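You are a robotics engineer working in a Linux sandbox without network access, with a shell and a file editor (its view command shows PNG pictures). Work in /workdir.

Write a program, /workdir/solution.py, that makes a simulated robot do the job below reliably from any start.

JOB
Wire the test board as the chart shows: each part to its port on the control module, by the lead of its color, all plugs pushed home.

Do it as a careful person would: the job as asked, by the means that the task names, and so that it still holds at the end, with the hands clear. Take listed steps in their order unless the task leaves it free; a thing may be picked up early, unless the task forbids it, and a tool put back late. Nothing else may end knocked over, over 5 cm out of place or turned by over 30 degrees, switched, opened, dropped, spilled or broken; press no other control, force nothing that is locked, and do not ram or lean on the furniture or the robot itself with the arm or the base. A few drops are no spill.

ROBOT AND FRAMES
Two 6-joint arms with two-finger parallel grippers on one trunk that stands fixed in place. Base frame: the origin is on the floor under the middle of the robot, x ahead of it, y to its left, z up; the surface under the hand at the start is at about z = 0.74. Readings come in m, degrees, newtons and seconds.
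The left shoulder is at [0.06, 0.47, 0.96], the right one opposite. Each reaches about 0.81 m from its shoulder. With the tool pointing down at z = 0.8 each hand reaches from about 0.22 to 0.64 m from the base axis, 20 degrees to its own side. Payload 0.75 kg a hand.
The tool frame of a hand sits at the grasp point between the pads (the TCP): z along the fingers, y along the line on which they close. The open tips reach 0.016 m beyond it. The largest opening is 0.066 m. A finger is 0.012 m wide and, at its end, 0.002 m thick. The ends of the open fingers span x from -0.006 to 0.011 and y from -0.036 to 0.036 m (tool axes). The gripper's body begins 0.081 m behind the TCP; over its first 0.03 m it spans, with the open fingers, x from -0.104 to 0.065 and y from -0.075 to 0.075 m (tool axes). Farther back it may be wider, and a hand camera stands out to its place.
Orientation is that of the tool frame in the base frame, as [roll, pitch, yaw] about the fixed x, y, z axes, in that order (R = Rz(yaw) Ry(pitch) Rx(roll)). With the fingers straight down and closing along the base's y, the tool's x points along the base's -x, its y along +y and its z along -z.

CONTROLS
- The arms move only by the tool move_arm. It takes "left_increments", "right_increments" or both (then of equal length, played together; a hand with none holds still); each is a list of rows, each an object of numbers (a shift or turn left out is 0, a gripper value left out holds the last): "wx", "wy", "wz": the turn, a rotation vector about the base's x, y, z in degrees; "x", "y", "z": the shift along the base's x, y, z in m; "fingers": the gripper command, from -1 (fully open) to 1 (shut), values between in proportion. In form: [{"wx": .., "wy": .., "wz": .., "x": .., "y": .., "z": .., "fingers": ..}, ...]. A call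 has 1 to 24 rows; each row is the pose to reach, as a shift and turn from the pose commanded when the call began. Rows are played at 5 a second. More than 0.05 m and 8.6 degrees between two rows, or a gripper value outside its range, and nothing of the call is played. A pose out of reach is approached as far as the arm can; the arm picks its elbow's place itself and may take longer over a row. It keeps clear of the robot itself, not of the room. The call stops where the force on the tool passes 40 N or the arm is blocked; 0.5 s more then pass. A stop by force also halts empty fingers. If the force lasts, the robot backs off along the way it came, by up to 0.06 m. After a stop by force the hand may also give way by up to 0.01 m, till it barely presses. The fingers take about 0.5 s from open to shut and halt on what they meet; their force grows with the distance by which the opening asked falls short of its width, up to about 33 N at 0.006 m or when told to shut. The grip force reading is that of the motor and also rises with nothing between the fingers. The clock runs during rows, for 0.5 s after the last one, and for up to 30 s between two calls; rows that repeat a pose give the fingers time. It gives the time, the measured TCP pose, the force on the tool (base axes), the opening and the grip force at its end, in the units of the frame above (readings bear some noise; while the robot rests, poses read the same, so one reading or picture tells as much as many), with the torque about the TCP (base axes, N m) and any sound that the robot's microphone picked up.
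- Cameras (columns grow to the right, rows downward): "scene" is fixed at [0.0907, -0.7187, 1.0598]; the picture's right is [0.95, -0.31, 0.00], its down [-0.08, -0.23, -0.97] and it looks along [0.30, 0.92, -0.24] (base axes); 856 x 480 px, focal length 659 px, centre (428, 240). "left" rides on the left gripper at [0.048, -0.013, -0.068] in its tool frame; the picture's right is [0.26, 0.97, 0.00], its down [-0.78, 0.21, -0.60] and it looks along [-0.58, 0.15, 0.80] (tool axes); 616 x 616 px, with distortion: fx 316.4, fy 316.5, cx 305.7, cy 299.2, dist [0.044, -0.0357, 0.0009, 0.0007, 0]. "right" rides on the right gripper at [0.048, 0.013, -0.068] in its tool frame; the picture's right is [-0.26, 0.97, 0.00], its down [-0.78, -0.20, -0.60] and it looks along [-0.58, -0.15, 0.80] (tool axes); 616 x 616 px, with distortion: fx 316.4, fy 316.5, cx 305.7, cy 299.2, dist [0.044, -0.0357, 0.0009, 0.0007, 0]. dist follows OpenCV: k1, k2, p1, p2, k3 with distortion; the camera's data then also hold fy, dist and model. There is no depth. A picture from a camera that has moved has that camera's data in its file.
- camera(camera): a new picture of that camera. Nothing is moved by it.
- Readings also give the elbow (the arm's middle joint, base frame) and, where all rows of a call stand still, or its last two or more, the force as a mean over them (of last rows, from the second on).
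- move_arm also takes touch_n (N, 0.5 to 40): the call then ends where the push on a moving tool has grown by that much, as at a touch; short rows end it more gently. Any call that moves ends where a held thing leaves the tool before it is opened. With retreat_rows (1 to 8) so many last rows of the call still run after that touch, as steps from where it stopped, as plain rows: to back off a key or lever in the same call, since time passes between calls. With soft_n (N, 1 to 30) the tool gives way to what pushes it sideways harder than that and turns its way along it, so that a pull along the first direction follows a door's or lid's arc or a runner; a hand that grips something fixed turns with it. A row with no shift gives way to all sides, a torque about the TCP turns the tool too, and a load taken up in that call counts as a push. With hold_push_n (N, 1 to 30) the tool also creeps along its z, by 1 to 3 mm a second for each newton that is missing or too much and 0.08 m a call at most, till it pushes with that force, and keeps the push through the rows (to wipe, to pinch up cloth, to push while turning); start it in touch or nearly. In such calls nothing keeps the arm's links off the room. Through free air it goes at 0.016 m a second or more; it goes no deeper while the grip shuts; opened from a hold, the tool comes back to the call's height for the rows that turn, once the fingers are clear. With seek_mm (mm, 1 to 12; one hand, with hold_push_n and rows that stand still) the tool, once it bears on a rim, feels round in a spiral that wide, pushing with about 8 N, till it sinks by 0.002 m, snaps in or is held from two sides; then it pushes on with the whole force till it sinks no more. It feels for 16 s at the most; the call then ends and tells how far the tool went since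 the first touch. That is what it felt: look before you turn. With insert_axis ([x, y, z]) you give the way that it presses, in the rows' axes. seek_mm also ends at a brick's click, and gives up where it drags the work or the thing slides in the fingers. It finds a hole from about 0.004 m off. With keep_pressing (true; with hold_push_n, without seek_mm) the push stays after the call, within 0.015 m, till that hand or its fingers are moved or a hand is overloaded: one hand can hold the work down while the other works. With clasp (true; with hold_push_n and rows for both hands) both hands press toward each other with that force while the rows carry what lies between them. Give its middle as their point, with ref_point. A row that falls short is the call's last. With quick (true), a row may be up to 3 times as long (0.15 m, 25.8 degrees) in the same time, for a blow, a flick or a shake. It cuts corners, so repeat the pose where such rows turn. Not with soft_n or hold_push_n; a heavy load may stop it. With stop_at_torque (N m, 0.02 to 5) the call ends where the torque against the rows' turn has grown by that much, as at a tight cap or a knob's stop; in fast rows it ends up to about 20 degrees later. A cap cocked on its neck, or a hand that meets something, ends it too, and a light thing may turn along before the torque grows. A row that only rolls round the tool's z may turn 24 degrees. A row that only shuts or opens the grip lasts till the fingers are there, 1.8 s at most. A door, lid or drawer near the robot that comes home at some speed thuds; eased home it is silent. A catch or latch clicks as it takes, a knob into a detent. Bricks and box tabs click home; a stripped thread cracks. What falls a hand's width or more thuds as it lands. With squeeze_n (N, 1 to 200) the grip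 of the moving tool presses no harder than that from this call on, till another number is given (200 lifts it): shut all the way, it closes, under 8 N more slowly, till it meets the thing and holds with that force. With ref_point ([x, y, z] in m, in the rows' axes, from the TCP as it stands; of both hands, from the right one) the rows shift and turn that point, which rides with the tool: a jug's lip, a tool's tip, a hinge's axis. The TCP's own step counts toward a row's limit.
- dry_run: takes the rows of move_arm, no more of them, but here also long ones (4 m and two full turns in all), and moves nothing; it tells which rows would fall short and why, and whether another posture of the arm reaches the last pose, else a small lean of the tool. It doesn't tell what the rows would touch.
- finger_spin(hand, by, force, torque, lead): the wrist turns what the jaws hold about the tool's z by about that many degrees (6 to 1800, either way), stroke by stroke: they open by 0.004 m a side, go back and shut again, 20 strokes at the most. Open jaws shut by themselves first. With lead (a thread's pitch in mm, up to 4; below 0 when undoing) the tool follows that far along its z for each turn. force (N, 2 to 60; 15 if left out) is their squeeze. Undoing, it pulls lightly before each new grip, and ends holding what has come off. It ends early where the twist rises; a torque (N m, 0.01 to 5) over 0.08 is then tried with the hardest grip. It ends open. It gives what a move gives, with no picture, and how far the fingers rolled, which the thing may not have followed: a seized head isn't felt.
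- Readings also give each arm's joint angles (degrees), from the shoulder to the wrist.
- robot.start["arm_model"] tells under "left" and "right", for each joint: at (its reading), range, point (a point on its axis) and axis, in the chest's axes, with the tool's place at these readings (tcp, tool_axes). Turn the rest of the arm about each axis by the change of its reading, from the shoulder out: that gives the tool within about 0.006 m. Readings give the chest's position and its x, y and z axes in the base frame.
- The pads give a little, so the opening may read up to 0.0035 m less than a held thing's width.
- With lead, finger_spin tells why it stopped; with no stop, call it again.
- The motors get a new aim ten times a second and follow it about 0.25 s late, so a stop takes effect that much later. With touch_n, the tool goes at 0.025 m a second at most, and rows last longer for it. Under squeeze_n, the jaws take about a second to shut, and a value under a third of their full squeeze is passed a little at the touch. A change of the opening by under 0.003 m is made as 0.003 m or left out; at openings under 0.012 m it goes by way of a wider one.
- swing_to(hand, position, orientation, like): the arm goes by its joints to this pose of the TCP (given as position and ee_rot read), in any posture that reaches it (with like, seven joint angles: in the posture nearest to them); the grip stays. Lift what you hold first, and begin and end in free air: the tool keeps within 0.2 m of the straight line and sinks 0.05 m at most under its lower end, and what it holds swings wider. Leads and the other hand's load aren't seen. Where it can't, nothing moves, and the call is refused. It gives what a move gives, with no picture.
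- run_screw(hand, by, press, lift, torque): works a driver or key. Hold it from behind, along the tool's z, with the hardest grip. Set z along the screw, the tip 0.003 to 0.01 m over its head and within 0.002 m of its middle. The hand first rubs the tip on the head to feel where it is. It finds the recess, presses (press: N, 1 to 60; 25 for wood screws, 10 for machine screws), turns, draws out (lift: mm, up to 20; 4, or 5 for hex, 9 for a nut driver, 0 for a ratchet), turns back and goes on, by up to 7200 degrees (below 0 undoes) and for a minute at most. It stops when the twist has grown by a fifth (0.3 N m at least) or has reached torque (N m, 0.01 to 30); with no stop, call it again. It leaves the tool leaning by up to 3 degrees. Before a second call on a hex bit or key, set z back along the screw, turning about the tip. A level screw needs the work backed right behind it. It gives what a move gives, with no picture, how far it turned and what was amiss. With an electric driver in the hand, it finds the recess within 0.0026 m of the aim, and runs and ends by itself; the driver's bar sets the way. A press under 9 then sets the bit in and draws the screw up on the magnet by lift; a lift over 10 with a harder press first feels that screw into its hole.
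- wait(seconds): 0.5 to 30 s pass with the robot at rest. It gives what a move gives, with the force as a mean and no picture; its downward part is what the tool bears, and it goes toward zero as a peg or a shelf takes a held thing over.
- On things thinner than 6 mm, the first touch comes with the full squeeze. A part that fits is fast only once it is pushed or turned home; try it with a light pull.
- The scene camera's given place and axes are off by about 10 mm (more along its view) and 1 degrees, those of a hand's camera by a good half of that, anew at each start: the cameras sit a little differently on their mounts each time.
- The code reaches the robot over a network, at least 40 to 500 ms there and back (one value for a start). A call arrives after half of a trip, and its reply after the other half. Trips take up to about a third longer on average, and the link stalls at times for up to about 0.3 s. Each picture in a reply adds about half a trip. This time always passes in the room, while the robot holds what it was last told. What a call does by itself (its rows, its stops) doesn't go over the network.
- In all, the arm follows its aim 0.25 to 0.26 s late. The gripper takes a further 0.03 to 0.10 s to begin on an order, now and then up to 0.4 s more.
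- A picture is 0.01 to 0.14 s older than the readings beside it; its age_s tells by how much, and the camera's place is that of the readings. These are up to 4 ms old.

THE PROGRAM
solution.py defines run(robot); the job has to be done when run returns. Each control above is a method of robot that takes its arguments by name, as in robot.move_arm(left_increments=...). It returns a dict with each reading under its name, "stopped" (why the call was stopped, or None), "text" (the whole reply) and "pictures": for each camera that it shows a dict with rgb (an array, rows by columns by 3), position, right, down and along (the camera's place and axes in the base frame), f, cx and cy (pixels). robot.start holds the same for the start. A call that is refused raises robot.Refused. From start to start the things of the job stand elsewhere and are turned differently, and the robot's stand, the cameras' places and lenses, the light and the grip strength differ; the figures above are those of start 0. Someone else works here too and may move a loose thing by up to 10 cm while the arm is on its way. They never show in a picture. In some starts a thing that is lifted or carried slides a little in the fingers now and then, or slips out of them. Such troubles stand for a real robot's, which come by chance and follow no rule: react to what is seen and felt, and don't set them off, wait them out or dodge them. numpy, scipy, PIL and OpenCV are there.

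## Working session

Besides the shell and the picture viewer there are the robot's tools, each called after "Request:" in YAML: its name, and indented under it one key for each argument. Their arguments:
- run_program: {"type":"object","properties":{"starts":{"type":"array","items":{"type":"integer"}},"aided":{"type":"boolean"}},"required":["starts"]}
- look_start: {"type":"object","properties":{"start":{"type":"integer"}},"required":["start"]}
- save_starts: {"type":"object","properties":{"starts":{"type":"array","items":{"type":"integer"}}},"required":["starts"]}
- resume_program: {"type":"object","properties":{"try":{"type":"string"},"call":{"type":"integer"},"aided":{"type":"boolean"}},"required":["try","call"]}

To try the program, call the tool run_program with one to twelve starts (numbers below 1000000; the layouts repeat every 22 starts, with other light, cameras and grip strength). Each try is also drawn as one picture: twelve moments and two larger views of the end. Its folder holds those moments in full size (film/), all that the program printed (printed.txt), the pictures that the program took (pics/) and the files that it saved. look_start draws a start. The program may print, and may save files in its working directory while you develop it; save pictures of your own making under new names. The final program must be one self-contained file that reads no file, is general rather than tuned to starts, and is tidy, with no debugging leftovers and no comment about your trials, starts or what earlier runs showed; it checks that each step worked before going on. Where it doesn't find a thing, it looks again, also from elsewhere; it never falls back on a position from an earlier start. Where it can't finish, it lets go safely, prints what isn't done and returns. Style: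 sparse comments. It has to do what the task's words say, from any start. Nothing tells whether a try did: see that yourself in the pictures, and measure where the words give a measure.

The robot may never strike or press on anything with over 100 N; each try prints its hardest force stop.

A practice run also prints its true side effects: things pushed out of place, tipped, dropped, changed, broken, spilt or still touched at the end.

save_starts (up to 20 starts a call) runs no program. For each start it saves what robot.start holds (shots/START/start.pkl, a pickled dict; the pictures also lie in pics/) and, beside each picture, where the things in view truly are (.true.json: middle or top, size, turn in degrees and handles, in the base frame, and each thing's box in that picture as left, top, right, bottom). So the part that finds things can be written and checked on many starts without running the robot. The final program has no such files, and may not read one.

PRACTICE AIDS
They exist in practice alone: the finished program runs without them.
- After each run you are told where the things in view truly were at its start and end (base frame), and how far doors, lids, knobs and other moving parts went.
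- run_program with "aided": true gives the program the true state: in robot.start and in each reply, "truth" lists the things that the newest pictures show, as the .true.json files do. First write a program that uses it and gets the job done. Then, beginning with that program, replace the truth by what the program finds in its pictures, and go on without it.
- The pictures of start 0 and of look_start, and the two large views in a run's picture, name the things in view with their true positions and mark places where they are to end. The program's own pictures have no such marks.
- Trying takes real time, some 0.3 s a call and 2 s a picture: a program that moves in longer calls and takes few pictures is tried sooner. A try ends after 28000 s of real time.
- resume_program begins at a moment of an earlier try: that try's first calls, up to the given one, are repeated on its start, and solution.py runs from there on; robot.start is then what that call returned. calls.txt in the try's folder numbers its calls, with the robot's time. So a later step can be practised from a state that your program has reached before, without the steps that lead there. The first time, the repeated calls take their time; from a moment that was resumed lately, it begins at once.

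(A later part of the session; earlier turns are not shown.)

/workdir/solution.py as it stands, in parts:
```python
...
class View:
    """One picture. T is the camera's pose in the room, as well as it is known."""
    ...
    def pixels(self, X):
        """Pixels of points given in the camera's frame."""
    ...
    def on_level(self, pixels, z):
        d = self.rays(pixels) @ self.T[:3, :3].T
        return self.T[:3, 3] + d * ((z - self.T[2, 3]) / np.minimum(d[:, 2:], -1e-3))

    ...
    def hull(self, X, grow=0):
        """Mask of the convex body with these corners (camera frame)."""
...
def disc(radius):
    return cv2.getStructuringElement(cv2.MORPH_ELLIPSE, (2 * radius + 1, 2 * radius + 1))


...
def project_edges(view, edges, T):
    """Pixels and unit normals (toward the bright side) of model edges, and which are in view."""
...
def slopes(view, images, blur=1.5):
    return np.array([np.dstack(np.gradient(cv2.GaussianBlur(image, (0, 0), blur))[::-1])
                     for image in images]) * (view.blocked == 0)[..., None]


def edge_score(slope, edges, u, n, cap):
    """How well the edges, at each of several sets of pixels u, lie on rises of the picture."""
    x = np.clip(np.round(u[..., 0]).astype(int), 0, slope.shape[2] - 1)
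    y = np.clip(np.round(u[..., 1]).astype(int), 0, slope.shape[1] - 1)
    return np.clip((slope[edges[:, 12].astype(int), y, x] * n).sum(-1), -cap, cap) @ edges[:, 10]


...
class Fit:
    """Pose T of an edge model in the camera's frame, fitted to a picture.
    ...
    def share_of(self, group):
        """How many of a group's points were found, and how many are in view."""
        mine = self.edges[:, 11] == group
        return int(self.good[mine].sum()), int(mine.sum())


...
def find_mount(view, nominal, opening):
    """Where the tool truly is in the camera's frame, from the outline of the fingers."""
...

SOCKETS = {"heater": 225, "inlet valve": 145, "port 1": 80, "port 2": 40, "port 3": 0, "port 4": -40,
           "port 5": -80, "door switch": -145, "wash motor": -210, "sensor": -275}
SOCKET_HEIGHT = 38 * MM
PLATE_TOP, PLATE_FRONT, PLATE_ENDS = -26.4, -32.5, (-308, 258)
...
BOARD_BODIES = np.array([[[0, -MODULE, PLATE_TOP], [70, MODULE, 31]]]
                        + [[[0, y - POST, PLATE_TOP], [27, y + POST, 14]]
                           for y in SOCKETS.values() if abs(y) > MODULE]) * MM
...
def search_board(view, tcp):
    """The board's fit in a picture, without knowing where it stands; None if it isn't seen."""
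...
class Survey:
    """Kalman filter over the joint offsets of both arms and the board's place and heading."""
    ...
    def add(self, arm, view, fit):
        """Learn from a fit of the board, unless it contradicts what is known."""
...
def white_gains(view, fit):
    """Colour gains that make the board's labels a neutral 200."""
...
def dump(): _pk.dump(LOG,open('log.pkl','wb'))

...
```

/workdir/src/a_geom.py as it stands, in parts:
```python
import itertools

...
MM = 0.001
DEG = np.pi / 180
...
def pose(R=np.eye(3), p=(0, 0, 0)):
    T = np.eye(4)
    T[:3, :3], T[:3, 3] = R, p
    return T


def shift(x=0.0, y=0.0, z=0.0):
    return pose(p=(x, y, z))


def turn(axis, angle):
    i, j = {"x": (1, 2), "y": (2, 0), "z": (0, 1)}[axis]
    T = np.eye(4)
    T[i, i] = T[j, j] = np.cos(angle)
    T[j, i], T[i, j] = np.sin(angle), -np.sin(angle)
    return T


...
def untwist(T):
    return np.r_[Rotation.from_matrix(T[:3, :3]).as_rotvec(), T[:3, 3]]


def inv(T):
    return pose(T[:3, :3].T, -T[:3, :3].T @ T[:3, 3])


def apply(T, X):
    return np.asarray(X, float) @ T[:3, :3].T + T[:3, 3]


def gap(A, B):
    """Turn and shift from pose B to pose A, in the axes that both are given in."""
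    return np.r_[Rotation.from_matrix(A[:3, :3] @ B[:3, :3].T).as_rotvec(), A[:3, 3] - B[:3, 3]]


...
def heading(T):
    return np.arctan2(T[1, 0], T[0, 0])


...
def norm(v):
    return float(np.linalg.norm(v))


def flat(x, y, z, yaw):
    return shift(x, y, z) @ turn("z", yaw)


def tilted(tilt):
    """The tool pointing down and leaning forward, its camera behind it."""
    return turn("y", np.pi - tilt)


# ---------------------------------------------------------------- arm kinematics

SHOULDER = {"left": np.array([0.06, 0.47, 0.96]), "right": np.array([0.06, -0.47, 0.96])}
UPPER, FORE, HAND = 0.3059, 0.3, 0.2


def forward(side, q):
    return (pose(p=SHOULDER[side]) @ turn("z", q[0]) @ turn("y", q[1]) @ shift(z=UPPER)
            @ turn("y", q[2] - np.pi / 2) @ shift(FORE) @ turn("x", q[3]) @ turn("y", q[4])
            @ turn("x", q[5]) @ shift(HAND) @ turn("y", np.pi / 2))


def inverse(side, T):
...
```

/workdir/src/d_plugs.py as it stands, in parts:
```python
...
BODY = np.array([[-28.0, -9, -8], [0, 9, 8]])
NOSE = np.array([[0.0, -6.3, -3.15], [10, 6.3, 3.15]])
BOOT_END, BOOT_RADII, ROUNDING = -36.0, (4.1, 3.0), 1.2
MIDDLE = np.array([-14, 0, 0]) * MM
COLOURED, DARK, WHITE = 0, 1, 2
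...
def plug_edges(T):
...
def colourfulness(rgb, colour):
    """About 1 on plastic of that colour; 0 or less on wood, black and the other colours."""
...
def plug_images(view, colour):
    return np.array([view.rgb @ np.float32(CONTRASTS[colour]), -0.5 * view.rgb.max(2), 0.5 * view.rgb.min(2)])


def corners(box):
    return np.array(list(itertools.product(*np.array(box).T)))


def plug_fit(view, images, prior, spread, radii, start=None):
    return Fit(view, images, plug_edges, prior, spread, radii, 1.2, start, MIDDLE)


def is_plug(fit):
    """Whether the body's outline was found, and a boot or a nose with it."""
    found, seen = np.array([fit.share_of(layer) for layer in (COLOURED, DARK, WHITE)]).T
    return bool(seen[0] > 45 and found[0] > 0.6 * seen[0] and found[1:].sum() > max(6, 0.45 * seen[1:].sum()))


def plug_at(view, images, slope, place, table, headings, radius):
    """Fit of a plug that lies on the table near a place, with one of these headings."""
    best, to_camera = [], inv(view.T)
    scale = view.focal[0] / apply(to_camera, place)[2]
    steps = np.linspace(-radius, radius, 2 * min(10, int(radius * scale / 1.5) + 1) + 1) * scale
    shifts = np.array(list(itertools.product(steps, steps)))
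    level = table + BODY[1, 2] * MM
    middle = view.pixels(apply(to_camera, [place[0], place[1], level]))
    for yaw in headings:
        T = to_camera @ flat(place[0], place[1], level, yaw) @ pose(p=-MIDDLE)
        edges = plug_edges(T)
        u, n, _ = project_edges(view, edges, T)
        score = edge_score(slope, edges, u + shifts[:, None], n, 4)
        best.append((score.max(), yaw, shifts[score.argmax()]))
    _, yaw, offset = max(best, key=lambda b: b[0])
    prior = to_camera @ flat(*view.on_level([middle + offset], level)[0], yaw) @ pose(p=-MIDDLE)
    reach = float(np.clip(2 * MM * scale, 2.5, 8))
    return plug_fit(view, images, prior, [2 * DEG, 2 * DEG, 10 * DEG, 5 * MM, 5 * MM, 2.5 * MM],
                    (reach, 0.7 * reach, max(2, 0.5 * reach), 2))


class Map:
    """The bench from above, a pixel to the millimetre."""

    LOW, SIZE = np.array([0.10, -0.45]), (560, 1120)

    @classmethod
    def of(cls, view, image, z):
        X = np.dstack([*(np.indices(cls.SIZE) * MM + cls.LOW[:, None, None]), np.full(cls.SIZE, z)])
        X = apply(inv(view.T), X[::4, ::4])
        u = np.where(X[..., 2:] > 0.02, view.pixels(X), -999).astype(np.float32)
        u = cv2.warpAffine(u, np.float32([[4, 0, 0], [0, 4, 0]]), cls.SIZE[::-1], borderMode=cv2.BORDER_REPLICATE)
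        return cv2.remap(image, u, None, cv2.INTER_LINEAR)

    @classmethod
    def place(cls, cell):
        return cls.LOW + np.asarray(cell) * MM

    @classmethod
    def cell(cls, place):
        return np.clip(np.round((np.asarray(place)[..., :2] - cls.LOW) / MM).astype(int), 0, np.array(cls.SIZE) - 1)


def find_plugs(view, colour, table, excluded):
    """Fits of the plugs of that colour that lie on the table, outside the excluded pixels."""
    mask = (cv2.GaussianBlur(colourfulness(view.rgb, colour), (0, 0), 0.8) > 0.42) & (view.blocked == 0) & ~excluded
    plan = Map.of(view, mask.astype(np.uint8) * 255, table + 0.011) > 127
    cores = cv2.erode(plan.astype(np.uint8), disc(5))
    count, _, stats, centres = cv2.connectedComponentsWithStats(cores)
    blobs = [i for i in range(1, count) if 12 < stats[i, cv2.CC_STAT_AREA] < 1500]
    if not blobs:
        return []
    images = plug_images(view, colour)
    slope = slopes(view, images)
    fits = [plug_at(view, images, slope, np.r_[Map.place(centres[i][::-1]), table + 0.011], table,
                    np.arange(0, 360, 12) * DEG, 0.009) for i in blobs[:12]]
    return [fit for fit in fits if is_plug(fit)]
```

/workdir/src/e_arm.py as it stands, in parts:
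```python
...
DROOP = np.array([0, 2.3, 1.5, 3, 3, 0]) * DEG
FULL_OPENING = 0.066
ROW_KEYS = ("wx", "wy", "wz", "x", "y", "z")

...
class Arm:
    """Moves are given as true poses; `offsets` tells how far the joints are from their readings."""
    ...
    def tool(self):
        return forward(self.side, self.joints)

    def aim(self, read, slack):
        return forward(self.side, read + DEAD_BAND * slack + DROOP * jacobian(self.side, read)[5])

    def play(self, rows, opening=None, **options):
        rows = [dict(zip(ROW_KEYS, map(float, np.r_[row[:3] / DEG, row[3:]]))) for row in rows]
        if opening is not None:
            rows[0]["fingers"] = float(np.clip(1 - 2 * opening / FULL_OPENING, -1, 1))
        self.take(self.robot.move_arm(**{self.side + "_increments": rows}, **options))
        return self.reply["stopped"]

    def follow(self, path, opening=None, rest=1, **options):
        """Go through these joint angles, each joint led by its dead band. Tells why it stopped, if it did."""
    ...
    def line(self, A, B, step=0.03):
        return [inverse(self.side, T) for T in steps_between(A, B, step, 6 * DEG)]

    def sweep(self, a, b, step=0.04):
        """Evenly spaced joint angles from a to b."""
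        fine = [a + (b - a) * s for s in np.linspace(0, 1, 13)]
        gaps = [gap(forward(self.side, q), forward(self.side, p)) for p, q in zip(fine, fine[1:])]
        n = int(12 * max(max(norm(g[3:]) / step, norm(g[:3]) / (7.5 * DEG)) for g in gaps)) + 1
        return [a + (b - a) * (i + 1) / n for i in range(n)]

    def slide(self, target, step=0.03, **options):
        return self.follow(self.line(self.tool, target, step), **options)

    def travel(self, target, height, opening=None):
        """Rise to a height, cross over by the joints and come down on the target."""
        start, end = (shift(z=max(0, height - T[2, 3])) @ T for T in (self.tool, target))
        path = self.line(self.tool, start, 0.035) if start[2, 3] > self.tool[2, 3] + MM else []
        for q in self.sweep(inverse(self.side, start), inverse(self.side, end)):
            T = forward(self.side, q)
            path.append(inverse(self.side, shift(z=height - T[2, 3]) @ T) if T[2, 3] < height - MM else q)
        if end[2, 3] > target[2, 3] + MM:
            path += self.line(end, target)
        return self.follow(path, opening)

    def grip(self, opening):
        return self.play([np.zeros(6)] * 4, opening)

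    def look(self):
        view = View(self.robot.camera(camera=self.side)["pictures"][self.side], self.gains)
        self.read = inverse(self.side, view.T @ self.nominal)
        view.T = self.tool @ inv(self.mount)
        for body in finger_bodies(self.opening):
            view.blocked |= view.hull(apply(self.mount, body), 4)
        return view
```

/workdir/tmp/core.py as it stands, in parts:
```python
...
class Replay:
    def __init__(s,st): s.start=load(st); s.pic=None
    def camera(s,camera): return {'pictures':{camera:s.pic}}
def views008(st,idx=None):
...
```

```bash
cd /workdir
python3 - <<'E'
import re
p='/workdir/src/a_geom.py'; s=open(p).read()
s=s.replace('''    return turn("y", np.pi - tilt)
''','''    return turn("y", np.pi - tilt)


def stance(x, y, z, yaw, tilt):
    return flat(x, y, z, yaw * DEG) @ tilted(tilt * DEG)


def about(point, T):
    return pose(p=point) @ T @ pose(p=-np.asarray(point))
''')
open(p,'w').write(s)

p='/workdir/src/e_arm.py'; s=open(p).read()
s=s.replace('''FULL_OPENING = 0.066
''','''LOWEST = np.array([-170, -95, 8, -130, 10, -172]) * DEG
HIGHEST = np.array([170, 70, 160, 130, 122, 172]) * DEG
FULL_OPENING = 0.066
''')
s=s.replace('''    def aim(self, read, slack):''','''    def margin(self, q):
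        """Degrees that are left to the nearest end of a joint's useful range."""
        read = q - self.offsets
        return float(np.minimum(read - LOWEST, HIGHEST - read).min() / DEG)

    def aim(self, read, slack):''')
old=s[s.index('    def travel('):s.index('    def grip(')]
new='''    def travel(self, target, height, opening=None, step=0.035):
        """Rise to a height, cross over and come down on the target."""
        start, end = (shift(z=max(0, height - T[2, 3])) @ T for T in (self.tool, target))
        crossing = self.line(start, end, step)
        jumps = np.abs(np.diff([inverse(self.side, start)] + crossing, axis=0))
        if jumps.max() > 25 * DEG or min(map(self.margin, crossing)) < min(0, self.margin(crossing[-1])):
            crossing = []
            for q in self.sweep(inverse(self.side, start), inverse(self.side, end), step):
                T = forward(self.side, q)
                crossing.append(inverse(self.side, shift(z=height - T[2, 3]) @ T) if T[2, 3] < height - MM else q)
        rise = self.line(self.tool, start, step) if start[2, 3] > self.tool[2, 3] + MM else []
        descent = self.line(end, target, 0.6 * step) if end[2, 3] > target[2, 3] + MM else []
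        return self.follow(rise + crossing + descent, opening)

'''
s=s.replace(old,new)
s=s.replace('''    def look(self):''','''    def press(self, axis, rows, **options):
        """Push along an axis, then ease off. Tells whether something snapped in."""
        stopped = self.play(rows, hold_push_n=30, insert_axis=[float(a) for a in axis], **options)
        snapped = "snap" in self.reply["text"]
        if not stopped:
            # Only a stop brings the commanded pose back to the hand.
            self.play([np.r_[0, 0, 0, axis * d] for d in (0.01, 0.02, 0.03)], touch_n=2)
        self.slack = np.zeros(6)
        return snapped or "snap" in self.reply["text"]

    def look(self):''')
open(p,'w').write(s)

p='/workdir/src/d_plugs.py'; s=open(p).read()
old=s[s.index('def plug_at('):s.index('class Map:')]
new='''def merit(fit):
    return fit.count * (fit.share - 0.3)


def lying(place, yaw, roll=0.0):
    return flat(*place, yaw) @ turn("x", roll) @ pose(p=-MIDDLE)


def plug_at(view, images, slope, place, headings, radius, roll=0.0, give=1.0):
    """Fit of a plug that lies with its middle near a place, with one of these headings."""
    best, to_camera = [], inv(view.T)
    scale = view.focal[0] / apply(to_camera, place)[2]
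    steps = np.linspace(-radius, radius, 2 * min(10, int(radius * scale / 1.5) + 1) + 1) * scale
    shifts = np.array(list(itertools.product(steps, steps)))
    middle = view.pixels(apply(to_camera, place))
    for yaw in headings:
        T = to_camera @ lying(place, yaw, roll)
        edges = plug_edges(T)
        u, n, _ = project_edges(view, edges, T)
        score = edge_score(slope, edges, u + shifts[:, None], n, 4)
        best.append((score.max(), yaw, shifts[score.argmax()]))
    _, yaw, offset = max(best, key=lambda b: b[0])
    prior = to_camera @ lying(view.on_level([middle + offset], place[2])[0], yaw, roll)
    reach = float(np.clip(2 * MM * scale, 2.5, 8))
    spread = np.array([2 * DEG, 2 * DEG, 2 * DEG, 5 * MM, 2.5 * MM, 2.5 * MM]) * give
    spread[[1, 4] if roll else [2, 4]] = 10 * DEG, 5 * MM
    if roll:
        spread[4:] = spread[:3:-1]
    return plug_fit(view, images, prior, spread, (reach, 0.7 * reach, max(2, 0.5 * reach), 2))


def plug_near(view, images, slope, place, table, headings, radius):
    """The best fit near a place: flat on the table, on its side, or propped up on something."""
    pixel = view.pixels(apply(inv(view.T), place))
    fits = []
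    for height, roll, give in ((8, 0, 1), (9, 90, 1), (14, 0, 4), (14, 90, 4), (22, 0, 5), (14, 40, 6), (14, -40, 6)):
        fits.append(plug_at(view, images, slope, view.on_level([pixel], table + height * MM)[0],
                            headings, radius, roll * DEG, give))
        if fits[-1].share > 0.82 and is_plug(fits[-1]):
            break
    return max(fits, key=lambda fit: merit(fit) * (1 + 0.15 * (fit in fits[:2])))


def held_plug(view, colour, prior):
    """Fit of the plug between the fingers, where it can only slide and pitch; None if it isn't seen."""
    view = copy.copy(view)
    view.blocked = np.zeros_like(view.blocked)
    images, edges = plug_images(view, colour), plug_edges(prior)
    n = project_edges(view, edges, prior)[1]
    steps = np.arange(-10, 10.1) * MM
    changes = [shift(x, 0, z) @ about(MIDDLE, turn("y", pitch * DEG))
               for x in steps for z in steps for pitch in range(-24, 25, 6)]
    u = view.pixels(np.array([apply(prior @ T, edges[:, :3]) for T in changes]))
    cost = np.array([norm(apply(T, MIDDLE) - MIDDLE) / 0.08 + abs(T[0, 2]) / 3 for T in changes])
    score = edge_score(slopes(view, images, 2), edges, u, n, 4) * (1 - cost)
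    fit = plug_fit(view, images, prior @ changes[score.argmax()],
                   [0.5 * DEG, 4 * DEG, 0.5 * DEG, 3 * MM, 0.3 * MM, 3 * MM], (5, 4, 3, 2, 2))
    return fit if fit.share > 0.45 and fit.count > 40 else None


def seated_plug(view, colour, socket):
    """Fit of a plug that sticks in a socket (camera frame); None if there is none."""
    def model(T):
        edges = plug_edges(T)
        return edges[edges[:, 12] != WHITE]

    images = plug_images(view, colour)
    fits = [Fit(view, images, model, socket @ shift(-out * MM),
                [1 * DEG, 2 * DEG, 1.5 * DEG, 3 * MM, 0.5 * MM, 0.5 * MM], (4, 3, 2, 2), 1.2)
            for out in (0, 3, 6)]
    fit = max(fits, key=merit)
    return fit if fit.share > 0.5 and fit.count > 30 else None


'''
s=s.replace(old,new)
old=s[s.index('def find_plugs('):]
new='''def coloured(view, colour):
    return (cv2.GaussianBlur(colourfulness(view.rgb, colour), (0, 0), 0.8) > 0.42) & (view.blocked == 0)


def find_plugs(view, colour, table, mask):
    """Fits of the plugs that lie on the table, given the pixels of their colour."""
    plan = Map.of(view, mask.astype(np.uint8) * 255, table + 0.011) > 127
    cores = cv2.erode(plan.astype(np.uint8), disc(5))
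    count, _, stats, centres = cv2.connectedComponentsWithStats(cores)
    blobs = [i for i in range(1, count) if 12 < stats[i, cv2.CC_STAT_AREA] < 1500]
    if not blobs:
        return []
    images = plug_images(view, colour)
    slope = slopes(view, images)
    fits = [plug_near(view, images, slope, np.r_[Map.place(centres[i][::-1]), table + 0.011], table,
                      np.arange(0, 360, 12) * DEG, 0.009) for i in blobs[:8]]
    return [fit for fit in fits if is_plug(fit)]
'''
s=s.replace(old,new)
open(p,'w').write(s)
p='/workdir/src/a_geom.py'; s=open(p).read(); s=s.replace('import itertools','import copy\nimport itertools',1); open(p,'w').write(s)
E
cat > src/g_plan.py <<'E'

# ---------------------------------------------------------------- which hand can do what

PAD = np.array([3.7, 0, 11.5]) * MM
HAND_POINTS = np.array([[x, s * y, z] for s in (1, -1) for x, y, z in (
    (-8, 28, -8), (14, 28, -8), (-22, 45, -46), (22, 45, -46), (-28, 75, -81), (28, 75, -81),
    (-104, 30, -81), (66, 34, -57))]) * MM
OBSTACLES = np.r_[BOARD_BODIES, np.array([[[27, PLATE_ENDS[0], -38], [120, PLATE_ENDS[1], 30]],
                                          [[125, -500, -38], [400, 500, 300]],
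                                          [[-35, 430, -38], [120, 700, 95]]]) * MM]
SOCKET_TILTS = range(10, 41, 5)
TABLE_TILTS = range(-20, 41, 5)


def grasp(tilt):
    """The tool in a plug's frame. A strongly tilted hand is for far sockets and grips farther back."""
    back = np.interp(tilt, (25, 40), (15.5, 19.5))
    return shift(-back * MM, 0, 0.5 * MM) @ tilted(tilt * DEG) @ pose(p=-PAD)


class Planner:
    def __init__(self, survey):
        self.survey = survey

    def clearance(self, T):
        """Millimetres between the hand at this pose and what stands on the bench."""
        X = apply(inv(self.survey.board) @ T, HAND_POINTS)
        outside = np.maximum(OBSTACLES[:, :1] - X, X - OBSTACLES[:, 1:]).max(2)
        return float(min(outside.min(), X[:, 2].min() + SOCKET_HEIGHT) / MM)

    def ease(self, arm, T):
        """How comfortably the arm takes this pose; below 0 it doesn't."""
        from_shoulder = norm((T[:3, 3] - SHOULDER[arm.side])[:2])
        return min(arm.margin(inverse(arm.side, T)), self.clearance(T), (from_shoulder - 0.2) / MM, 8.0)

    def ease_at_plug(self, arm, plug, tilt):
        return min(self.ease(arm, shift(z=z) @ plug @ grasp(tilt)) for z in (0, 0.05))

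    def ways_in(self, name):
        """The arms and tilts that serve a socket, with how well they do."""
        socket = self.survey.socket(name)
        ways = {(arm, tilt): min(self.ease(arm, socket @ shift(x, 0, z) @ grasp(tilt))
                                 for x, z in ((0, 0), (-0.035, 0.035)))
                for arm in self.survey.arms for tilt in SOCKET_TILTS}
        enough = min(5.0, max(ways.values()) - 0.8)
        return {way: ease - 0.05 * abs(way[1] - 20) for way, ease in ways.items() if ease >= enough}

    def lean(self, arm, socket, in_plug):
        """A slight skew of the plug that brings a far socket within the arm's reach."""
        side = 1 if arm.side == "left" else -1
        for angle in np.arange(0, 4.1, 0.5) * DEG:
            skew = turn("z", -side * angle) @ turn("x", -side * angle)
            if arm.margin(inverse(arm.side, socket @ skew @ in_plug)) > 1.5:
                break
        return skew

    def grasps(self, plug, name):
        """Arms and tilts for taking up a plug, the best first, and whether each goes straight into the socket."""
        ways = self.ways_in(name)
        inserting = {arm for arm, _ in ways}
        options = []
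        for arm, tilt in itertools.product(self.survey.arms, TABLE_TILTS):
            ease = self.ease_at_plug(arm, plug, tilt)
            if ease > 1:
                direct = (arm, tilt) in ways
                worth = 40 + ways[arm, tilt] if direct else 15 * (arm in inserting) - 0.1 * abs(tilt - 15)
                options.append((worth + min(ease, 5), arm, tilt, direct))
        return [option[1:] for option in sorted(options, key=lambda option: -option[0])]

    def spot(self, plug, anchor, room, turns, worth):
        """A free place on the table near a plug, within its lead's reach of the anchor, by `worth`."""
        middle, board = apply(plug, MIDDLE), self.survey.board
        farthest = 1.0 if anchor is None else max(0.3, norm((middle - anchor)[:2]) - 0.01)
        spots = []
        for x, y, change in itertools.product(np.arange(-0.26, -0.064, 0.015), np.arange(-0.29, 0.33, 0.015), turns):
            place = apply(board, [x, y, 0.008 - SOCKET_HEIGHT])
            way = norm((place - middle)[:2])
            if place[0] < 0.26 or way > 0.26 or (anchor is not None and norm((place - anchor)[:2]) > farthest):
                continue
            spot = lying(place, heading(plug) + change * DEG)
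            free = room[tuple(Map.cell(apply(spot, [[0.005, 0, 0], [-0.014, 0, 0], [-0.035, 0, 0]])).T)].min()
            spots.append((0.5 * min(free, 28) - 40 * way - 0.03 * abs(change), spot))
        best, best_worth = None, -np.inf
        for value, spot in sorted(spots, key=lambda s: -s[0]):
            if value < best_worth:
                break
            value += worth(spot)
            if value > best_worth:
                best, best_worth = spot, value
        return best
E
cat > src/h_job.py <<'E'

# ---------------------------------------------------------------- the job

WIRING = {"red": ("heater", "port 3"), "blue": ("inlet valve", "port 1"), "yellow": ("door switch", "port 5"),
          "green": ("wash motor", "port 2"), "white": ("sensor", "port 4")}
PARKED = {"left": stance(0.33, 0.45, 1.0, 0, 0), "right": stance(0.33, -0.42, 1.0, 0, 0)}
BOARD_VIEWS = {"left": [(0.42, 0.14, 0.90, 0, 45), (0.40, 0.05, 0.87, 45, 10), (0.38, 0.28, 0.88, -40, 20),
                        (0.38, 0.22, 0.92, 0, 35), (0.44, 0.10, 0.93, 0, 30)],
               "right": [(0.42, -0.02, 0.90, 0, 45), (0.38, -0.10, 0.87, -40, 15), (0.36, -0.05, 0.87, 60, 30),
                         (0.38, -0.10, 0.92, 0, 35), (0.44, -0.06, 0.93, 0, 30)]}
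LOOKOUTS = [("left", 0.30, 0.30), ("left", 0.43, 0.30), ("right", 0.30, -0.10), ("right", 0.42, -0.14),
            ("left", 0.36, 0.12), ("right", 0.34, -0.02), ("left", 0.36, 0.44), ("right", 0.36, -0.27),
            ("left", 0.23, 0.15), ("right", 0.23, -0.20), ("left", 0.47, 0.20)]
HIGH = 0.87
PLUG_WIDTHS, SIDE_WIDTHS = (0.0158, 0.0185), (0.0135, 0.0158)
AROUND_PLUG, CAGE = 0.030, 0.023


class Failed(Exception):
    """A step did not work; the plug is looked for and tried again."""


class Job:
    def __init__(self, robot):
        self.arms = {side: Arm(robot, side) for side in ("left", "right")}
        self.survey = Survey(list(self.arms.values()))
        self.planner = Planner(self.survey)
        self.start_views = {side: View(robot.start["pictures"][side]) for side in self.arms}
        self.parked, self.seated = set(), {}
        self.last_seen = {colour: [] for colour in WIRING}
        self.clutter = {colour: np.zeros(Map.SIZE, bool) for colour in WIRING}
        self.failures = 0

    # ------------------------------------------------------------ arms

    def park(self, arm):
        for _ in range(3):
            if arm not in self.parked and not arm.travel(PARKED[arm.side], HIGH, FULL_OPENING):
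                self.parked.add(arm)

    def use(self, arm):
        for other in self.arms.values():
            if other is not arm:
                self.park(other)
        self.parked.discard(arm)

    def let_go(self, arm):
        arm.grip(AROUND_PLUG - 0.003)
        arm.slide(shift(z=0.05) @ arm.tool, 0.02)

    # ------------------------------------------------------------ looking

    def calibrate(self):
        for side, arm in self.arms.items():
            view = self.start_views[side]
            for place in BOARD_VIEWS[side]:
                fit = find_mount(view, arm.nominal, arm.opening)
                note("mount", side, round(fit.share, 2), untwist(inv(arm.nominal) @ fit.T) * U)  #D
                if fit.share > 0.7:
                    arm.mount = fit.T
                    break
                self.use(arm)
                arm.travel(stance(*place), HIGH, FULL_OPENING)
                view = arm.look()
                view.blocked[:] = 0
            self.use(arm)
            good = 0
            for place in BOARD_VIEWS[side] * 2:
                arm.travel(stance(*place), HIGH, FULL_OPENING)
                view = arm.look()
                fit = self.survey.fit_board(arm, view, radius=24) if good else search_board(view, arm.mount[:3, 3])
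                if fit and self.survey.add(arm, view, fit):
                    gains = None if good else white_gains(view, fit)
                    arm.gains = arm.gains if gains is None else gains
                    good += 1
                if good == 3:
                    break
            if not good:
                raise Failed("the board was not found")
        note("board", self.survey.state[12:] * [1e3, 1e3, 1e3, 57.3], self.survey.state[:12] / DEG)  #D

    def fit_board(self, arm, view, radius=12):
        """The board's fit, with the leads in front of it left out."""
        view = copy.copy(view)
        leads = np.any([coloured(view, colour) for colour in ("red", "green", "blue")], 0)
        view.blocked = view.blocked | cv2.dilate(leads.astype(np.uint8), disc(3))
        return self.survey.fit_board(arm, view, self.seated, radius)

    def see(self, arm):
        view = arm.look()
        fit = self.fit_board(arm, view)
        return view, fit if fit and self.survey.add(arm, view, fit) else None

    def look_out(self, lookout, colours):
        """Loose plugs of these colours as seen from above, by colour."""
        side, x, y = lookout
        arm = self.arms[side]
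        self.use(arm)
        arm.travel(stance(x + 0.035, y, 0.975, 0, -10), HIGH, FULL_OPENING)
        view, _ = self.see(arm)
        board, table = inv(view.T) @ self.survey.board, self.survey.table
        fixed = [np.array([[-2, -450, -38], [450, 450, 40]]) * MM]
        fixed += [(BODY + [[-2, SOCKETS[s] - 2, -2], [2, SOCKETS[s] + 2, 2]]) * MM for s in self.seated]
        free = ~np.any([view.hull(apply(board, corners(box))) for box in fixed], 0)
        labels = view.hull(apply(board, corners([[PLATE_FRONT, PLATE_ENDS[0], -27], [0, PLATE_ENDS[1], -26]]) * MM), 2)
        visible = Map.of(view, (view.blocked == 0).astype(np.uint8), table) > 0
        found = {}
        for colour in WIRING:
            mask = coloured(view, colour) & free & ~((labels > 0) & (colour == "white"))
            self.clutter[colour][visible] = Map.of(view, mask.astype(np.uint8), table + 0.005)[visible] > 0
            if colour in colours:
                plugs = [view.T @ fit.T for fit in find_plugs(view, colour, table, mask)]
                found[colour] = [P for P in plugs if norm((P[:3, 3] - view.T[:3, 3])[:2]) < 0.3]
                note(" ", lookout, colour, [show(P) for P in found[colour]])  #D
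        return found

    def scan(self, wanted, hints=()):
        """Look from one place after another until so many loose plugs of each colour are found."""
        def distance(lookout):
            return min(np.hypot(2 * (lookout[1] - 0.03 - hint[0]), lookout[2] - hint[1]) for hint in hints)

        found = {colour: [] for colour in wanted}
        for lookout in sorted(LOOKOUTS, key=distance) if len(hints) else LOOKOUTS:
            missing = [colour for colour in wanted if len(found[colour]) < wanted[colour]]
            if not missing:
                break
            for colour, plugs in self.look_out(lookout, missing).items():
                for P in plugs:
                    if all(norm(apply(P, MIDDLE) - apply(Q, MIDDLE)) > 0.025 for Q in found[colour]):
                        found[colour].append(P)
        return found

    def refit(self, arm, colour, plug, radius):
        view = arm.look()
        images = plug_images(view, colour)
        fit = plug_near(view, images, slopes(view, images), apply(plug, MIDDLE), self.survey.table,
                        heading(plug) + np.arange(-18, 19, 6) * DEG, radius)
        note("  refit", round(fit.share, 2), is_plug(fit), show(view.T @ fit.T), gap(view.T @ fit.T, plug)[3:] / MM)  #D
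        return view.T @ fit.T if is_plug(fit) else None

    def in_hand(self, arm, view, colour, held):
        """The plug's pose in the tool's frame; as before if the picture doesn't show it."""
        if arm.opening < SIDE_WIDTHS[0]:
            raise Failed("the plug slipped out")
        fit = held_plug(view, colour, arm.mount @ held)
        note("  in hand", fit and (round(fit.share, 2), [fit.share_of(k) for k in range(3)], untwist(inv(held) @ inv(arm.mount) @ fit.T) * U))  #D
        return inv(arm.mount) @ fit.T if fit else held

    # ------------------------------------------------------------ handling

    def level(self, plug):
        """A plug's pose without its roll, and no lower than the table lets it lie."""
        middle = apply(plug, MIDDLE)
        middle[2] = max(middle[2], self.survey.table + 0.008)
        pitch = np.clip(-np.arcsin(plug[2, 0]), -15 * DEG, 15 * DEG)
        return flat(*middle, heading(plug)) @ turn("y", pitch * (abs(pitch) > 5 * DEG)) @ pose(p=-MIDDLE)

    def settle(self, arm, target, tolerance, tries=3):
        for _ in range(tries):
            arm.slide(target, 0.008)
            miss = gap(arm.tool, target)[3:]
            note("   miss", miss / MM)  #D
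            if norm(miss) < tolerance:
                break
        return norm(miss)

    def pick(self, arm, colour, plug, tilt):
        """Shut the fingers on a plug. Gives its pose in the tool's frame."""
        self.use(arm)
        arm.travel(shift(z=0.045) @ self.level(plug) @ grasp(tilt), 0.85, AROUND_PLUG)
        plug = self.refit(arm, colour, plug, 0.012)
        if plug is None:
            raise Failed("the plug was not where it had been seen")
        arm.slide(shift(z=0.018) @ self.level(plug) @ grasp(tilt), 0.012)
        closer = self.refit(arm, colour, plug, 0.005)
        return self.shut_on(arm, self.level(plug if closer is None else closer), tilt)

    def shut_on(self, arm, plug, tilt):
        if self.settle(arm, plug @ grasp(tilt), 0.003, 2) > 0.007:
            raise Failed("the fingers did not get down to the plug")
        arm.grip(0)
        note("  grip", arm.opening)  #D
        if not SIDE_WIDTHS[0] < arm.opening < PLUG_WIDTHS[1]:
            raise Failed("the fingers did not close on the plug alone")
        return inv(grasp(tilt))

    def room(self, colour):
        """Distance to the nearest other lead, in mm, over the map."""
        others = np.any([mask for other, mask in self.clutter.items() if other != colour], 0)
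        return cv2.distanceTransform((~others).astype(np.uint8), cv2.DIST_L2, 3)

    def spot(self, arm, colour, held, turns, worth):
        def total(spot):
            ease = min(self.planner.ease(arm, shift(z=z) @ spot @ inv(held)) for z in (0, 0.05))
            return 3 * min(ease - 3, 0) + worth(spot)

        anchors = [apply(self.survey.socket(s), [BOOT_END * MM, 0, 0]) for s in WIRING[colour] if s in self.seated]
        spot = self.planner.spot(arm.tool @ held, anchors[0] if anchors else None, self.room(colour), turns, total)
        if spot is None:
            raise Failed("there was no place to lay the plug down")
        note("  spot", show(spot), round(total(spot), 1))  #D
        self.last_seen[colour] = [spot]
        return spot

    def carry(self, arm, plug, held):
        arm.travel(plug @ inv(held), self.survey.table + 0.085, step=0.022)
        if arm.opening < SIDE_WIDTHS[0]:
            raise Failed("the plug slipped out")

    def lay_down(self, arm, spot, held):
        self.carry(arm, shift(z=0.012) @ spot, held)
        self.settle(arm, shift(z=0.001) @ spot @ inv(held), 0.003, 2)

    def roll_over(self, arm, colour, held, way):
        """Tip a plug that lies on its side past its edge and let it down."""
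        def tipped(spot, angle):
            return shift(z=0.002 + 0.016 * angle / 60) @ spot @ about(MIDDLE, turn("x", way * angle * DEG))

        spot = self.spot(arm, colour, held, (-20, 0, 20), lambda spot: 2 * min(
            min(self.planner.ease(arm, tipped(spot, angle) @ inv(held)) for angle in (30, 60)) - 3, 0))
        self.carry(arm, tipped(spot, 0) @ shift(z=0.02), held)
        arm.slide(tipped(spot, 60) @ inv(held), 0.01)
        arm.grip(0.04)
        arm.slide(shift(z=0.05) @ arm.tool, 0.02)

    def hand_over(self, arm, colour, held, name):
        """Lay the plug where the hand that serves its socket gets at it."""
        ways = self.planner.ways_in(name)
        taker = max(ways, key=ways.get)[0]
        tilts = sorted(tilt for each, tilt in ways if each is taker)

        def worth(spot):
            return 2 * min(0, max(min(self.planner.ease_at_plug(taker, spot @ about(MIDDLE, turn("z", a * DEG)), tilt)
                                      for a in (-20, 20)) for tilt in {tilts[0], tilts[-1]}) - 6)

        self.lay_down(arm, self.spot(arm, colour, held, (-20, 0, 20), worth), held)
        self.let_go(arm)

    def regrasp(self, arm, colour, held, name):
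        """Rest the plug on the table between the loosened fingers and take it at the tilt that its socket needs."""
        ways = self.planner.ways_in(name)
        tilt = max((way for way in ways if way[0] is arm), key=ways.get)[1]
        ahead = -heading(arm.tool @ held) / DEG
        spot = self.spot(arm, colour, held, ahead * np.array([0, 0.25, 0.5, 0.75, 1]),
                         lambda spot: 3 * min(self.planner.ease_at_plug(arm, spot, tilt) - 3, 0))
        self.lay_down(arm, spot, held)
        arm.grip(CAGE)
        spot = self.level(arm.tool @ held)
        arm.slide(spot @ grasp(tilt), 0.01)
        seen = held_plug(arm.look(), colour, arm.mount @ inv(arm.tool) @ spot)
        if seen:
            spot = self.level(arm.tool @ inv(arm.mount) @ seen.T)
        return self.shut_on(arm, spot, tilt)

    def suits(self, arm, held, name):
        """Whether the plug sits in the fingers so that it can be pushed home."""
        pad = apply(inv(held), PAD) / MM
        ease = self.planner.ease(arm, self.survey.socket(name) @ inv(held))
        note("  suits", pad, round(ease, 1))  #D
        return -24 < pad[0] < -10 and -5 < pad[2] < 6 and ease > min(2.0, max(self.planner.ways_in(name).values()) - 2)

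    def lift(self, arm, colour, held):
        arm.slide(shift(z=0.04) @ arm.tool, 0.015)
        return self.in_hand(arm, arm.look(), colour, held)

    def locate(self, arm, colour, held, name, socket):
        """The plug in the fingers and its socket, both from one picture."""
        view = arm.look()
        held = self.in_hand(arm, view, colour, held)
        outline = np.r_[corners(BODY), corners(NOSE), corners([[-50, -4, -4], [-28, 4, 4]])] * MM
        view.blocked |= view.hull(apply(arm.mount @ held, outline), 3)
        fit = self.fit_board(arm, view)
        if fit and socket is None:
            self.survey.add(arm, view, fit)
        slot = fit.share_of(list(SOCKETS).index(name)) if fit else (0, 0)
        if fit and (socket is None or slot[0] >= 10):
            socket = view.T @ fit.T @ shift(y=SOCKETS[name] * MM)
        elif socket is None:
            socket = self.survey.socket(name)
        note("  board", fit and (fit.count, round(fit.share, 2), slot), "plug", untwist(inv(socket) @ arm.tool @ held) * U)  #D
        return held, socket

    def insert(self, arm, colour, held, name):
        """Tells whether the held plug went home, and how it sits in the fingers now."""
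        def goal(out):
            skew = self.planner.lean(arm, socket, inv(held))
            return socket @ shift((NOSE[1, 0] - out) * MM) @ skew @ shift(-NOSE[1, 0] * MM)

        socket = self.survey.socket(name)
        self.carry(arm, goal(36), held)
        socket = None
        for out in (26, 19, 13):
            held, socket = self.locate(arm, colour, held, name, socket)
            if out == 26 and not self.suits(arm, held, name):
                return False, held
            arm.slide(goal(out) @ inv(held), 0.004)
        for _ in range(3):
            miss = gap(arm.tool @ held, goal(13))[3:]
            note("   miss", miss / MM, "q2", round(arm.read[1] / DEG, 1))  #D
            if norm(miss[1:]) < 0.0015:
                break
            arm.slide(goal(13) @ inv(held), 0.004)
        still = [np.zeros(6)] * 3
        snapped = arm.press(socket[:3, 0], still, seek_mm=4)
        for _ in range(3):
            if snapped:
                return True, held
            held, _ = self.locate(arm, colour, held, name, socket)
            nose = apply(inv(socket) @ arm.tool @ held, [NOSE[1, 0] * MM, 0, 0])
            if nose[0] < 0.002 or norm(nose[1:]) > 0.003:
                break
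            arm.slide(goal(NOSE[1, 0] - nose[0] / MM) @ inv(held), 0.004)
            snapped = arm.press(socket[:3, 0], still * 4)
        if not snapped:
            arm.slide(pose(p=-0.025 * socket[:3, 0]) @ arm.tool, 0.005)
        return snapped, held

    def check(self, arm, colour, name):
        """How far the plug stands out of its socket, in mm; None if it isn't seen there."""
        view, fit = self.see(arm)
        socket = (fit.T if fit else inv(view.T) @ self.survey.board) @ shift(y=SOCKETS[name] * MM)
        plug = seated_plug(view, colour, socket)
        note("  check", name, bool(fit), plug and (round(plug.share, 2), plug.count, untwist(inv(socket) @ plug.T) * U))  #D
        return -(inv(socket) @ plug.T)[0, 3] / MM if plug else None

    def plug_in(self, colour, name, plug):
        """One step toward the socket for a loose plug. Tells whether it is in."""
        options = self.planner.grasps(self.level(plug), name)
        if not options:
            raise Failed("the plug lies out of reach")
        arm, tilt, direct = options[self.failures // 2 % len(options)]
        note(" take", colour, show(plug), arm.side, tilt, direct)  #D
        try:
            held = self.pick(arm, colour, plug, tilt)
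            if arm.opening < PLUG_WIDTHS[0]:
                self.rolls += 1
                self.roll_over(arm, colour, held, 1 if (self.rolls % 2 == 1) == (np.sin(heading(plug)) < 0) else -1)
                return False
            held = self.lift(arm, colour, held)
            if all(each is not arm for each, _ in self.planner.ways_in(name)):
                self.hand_over(arm, colour, held, name)
                return False
            for attempt in range(4):
                if attempt == 2 or not self.suits(arm, held, name):
                    held = self.lift(arm, colour, self.regrasp(arm, colour, held, name))
                    if arm.opening < PLUG_WIDTHS[0]:
                        break
                snapped, held = self.insert(arm, colour, held, name)
                if snapped:
                    self.let_go(arm)
                    self.seated[name] = colour
                    self.check(arm, colour, name)
                    return True
            self.lay_down(arm, self.spot(arm, colour, held, (0,), lambda spot: 0), held)
            raise Failed("the plug did not go in")
        except Failed:
            self.let_go(arm)
            raise

    def wire(self, colour):
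        self.failures = self.rolls = 0
        for _ in range(12):
            open_ends = sorted((s for s in WIRING[colour] if s not in self.seated), key=SOCKETS.get)
            if not open_ends:
                return
            hints = [P[:2, 3] for P in self.last_seen[colour]]
            if len(open_ends) == 2:
                name = WIRING[colour][0]
                hints = sorted(hints, key=lambda p: p[1])[-1:] if name == open_ends[1] else sorted(hints, key=lambda p: p[1])[:1]
                wanted = 1 if name == open_ends[1] else -1
                plugs = self.scan({colour: 1}, hints)[colour]
                if len(plugs) == 1 and np.sin(heading(plugs[0])) * wanted < 0:
                    plugs = self.scan({colour: 2}, hints)[colour]
                plugs = sorted(plugs, key=lambda P: -wanted * P[1, 3])
            else:
                name = open_ends[0]
                plugs = self.scan({colour: 1}, hints)[colour]
            if not plugs:
                return
            try:
                if self.plug_in(colour, name, plugs[0]):
                    note("SEATED", colour, name, round(self.arms["left"].reply["t"]), round(self.arms["right"].reply["t"]))  #D
                    self.failures = self.rolls = 0
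                    self.last_seen[colour] = sorted(self.last_seen[colour], key=lambda P: norm((P - plugs[0])[:2, 3]))[1:]
            except Failed as why:
                note("FAILED", colour, name, why)  #D
                self.failures += 1

    def work(self):
        self.calibrate()
        self.last_seen = self.scan({colour: 2 for colour in WIRING})
        order = sorted(WIRING, key=lambda c: -np.mean([P[0, 3] for P in self.last_seen[c]] or [0]))
        for colour in order * 2:
            self.wire(colour)


def run(robot):
    job = Job(robot)
    try:
        job.work()
    except (Failed, robot.Refused) as why:
        print("Stopped:", why)
    for arm in job.arms.values():
        job.park(arm)
    missing = [f"{colour} to {name}" for colour, names in WIRING.items() for name in names if name not in job.seated]
    print("Not done: " + ", ".join(missing) if missing else "All ten plugs are home.")
E
cat > tmp/hooks.py <<'E'

# ---- development hooks
import pickle as _pk, traceback as _tb
np.set_printoptions(suppress=True,precision=1,linewidth=200,floatmode='maxprec')
LOG=[]; U=np.array([57.3,57.3,57.3,1e3,1e3,1e3]); _JOB=[]; _OUT=[]
def note(*a): _OUT.append(' '.join(map(str,a)))
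def show(P):
    m=apply(P,MIDDLE)*1e3; e=Rotation.from_matrix(P[:3,:3]).as_euler('xyz',degrees=True)
    return '(%.0f %.0f %.0f | r%.0f p%.0f h%.0f)'%(*m,*e)
class Spy:
    def __init__(s,robot): s.r=robot; s.start=robot.start; s.Refused=robot.Refused; s.n=0; s.np=0
    def __getattr__(s,name):
        def call(**kw):
            r=getattr(s.r,name)(**kw); s.n+=1
            e={k:v for k,v in r.items() if k!='pictures'}
            if name=='camera':
                p=dict(r['pictures'][kw['camera']]); p['png']=cv2.imencode('.jpg',p.pop('rgb'),[1,97,cv2.IMWRITE_JPEG_SAMPLING_FACTOR,cv2.IMWRITE_JPEG_SAMPLING_FACTOR_444])[1]; e['pic']=p
                if _JOB and kw['camera']!='scene':
                    j=_JOB[0]; a=j.arms[kw['camera']]
                    e['ctx']=dict(state=j.survey.state.copy(),mount=a.mount,gains=a.gains,opening=a.opening,seated=dict(j.seated),nominal=a.nominal,side=a.side,caller=[f.name for f in _tb.extract_stack()[-6:-1]])
                note(f'      [call {s.n} pic {s.np} {kw["camera"]}]'); s.np+=1
            else:
                extra=[l for l in r['text'].split('\n') if l.startswith(('heard','stopped')) or 'reach' in l or 'since' in l or 'left the' in l]
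                if extra: note(f'      [call {s.n}]',' | '.join(x[:150] for x in extra))
            LOG.append((name,kw,e)); return r
        return call
_init=Job.__init__
def _new(s,robot): _init(s,robot); _JOB[:]=[s]
Job.__init__=_new
_run=run
def run(robot):
    spy=Spy(robot)
    try: _run(spy)
    except Exception: note(_tb.format_exc()); print(_tb.format_exc())
    finally:
        _pk.dump(LOG,open('log.pkl','wb')); open('trace.txt','w').write('\n'.join(_OUT)+'\n')
        print(' ; '.join(l for l in _OUT if l.startswith('FAILED'))[:600])
E
cat > tmp/build.sh <<'E'
#!/bin/bash
# usage: build.sh [extra.py]  (dev build)   |   build.sh final
cd /workdir
if [ "$1" = final ]; then cat src/[a-y]_*.py | grep -v '#D$' > solution.py; else cat src/[a-y]_*.py "$@" tmp/hooks.py > solution.py; fi
python3 -m py_compile solution.py
E
tmp/build.sh; cat > tmp/a.py <<'E'
exec(open('tmp/core.py').read())
R=Replay(8); arms=[Arm(R,'left'),Arm(R,'right')]; S=Survey(arms); P=Planner(S)
for b in ((.55,.07),(.55,.12),(.55,.17),(.5,.02),(.5,.17)):
    S.state[12:14]=b
    for n in SOCKETS:
        w=P.ways_in(n); a,t=max(w,key=w.get)
        sk=P.lean(a,S.socket(n),grasp(t))
        print(b,n,{(k[0].side[0],k[1]):round(v,1) for k,v in w.items()},untwist(sk)[:3]/DEG, round(a.margin(inverse(a.side,S.socket(n)@sk@grasp(t))),1))
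E
python3 tmp/a.py | cut -c1-220
```

```text
(0.55, 0.07) heater {('l', 10): 7.5, ('l', 15): 7.8, ('l', 20): 8.0, ('l', 25): 7.8, ('l', 30): 7.5, ('l', 35): 5.5, ('l', 40): 6.2} [0. 0. 0.] 21.2
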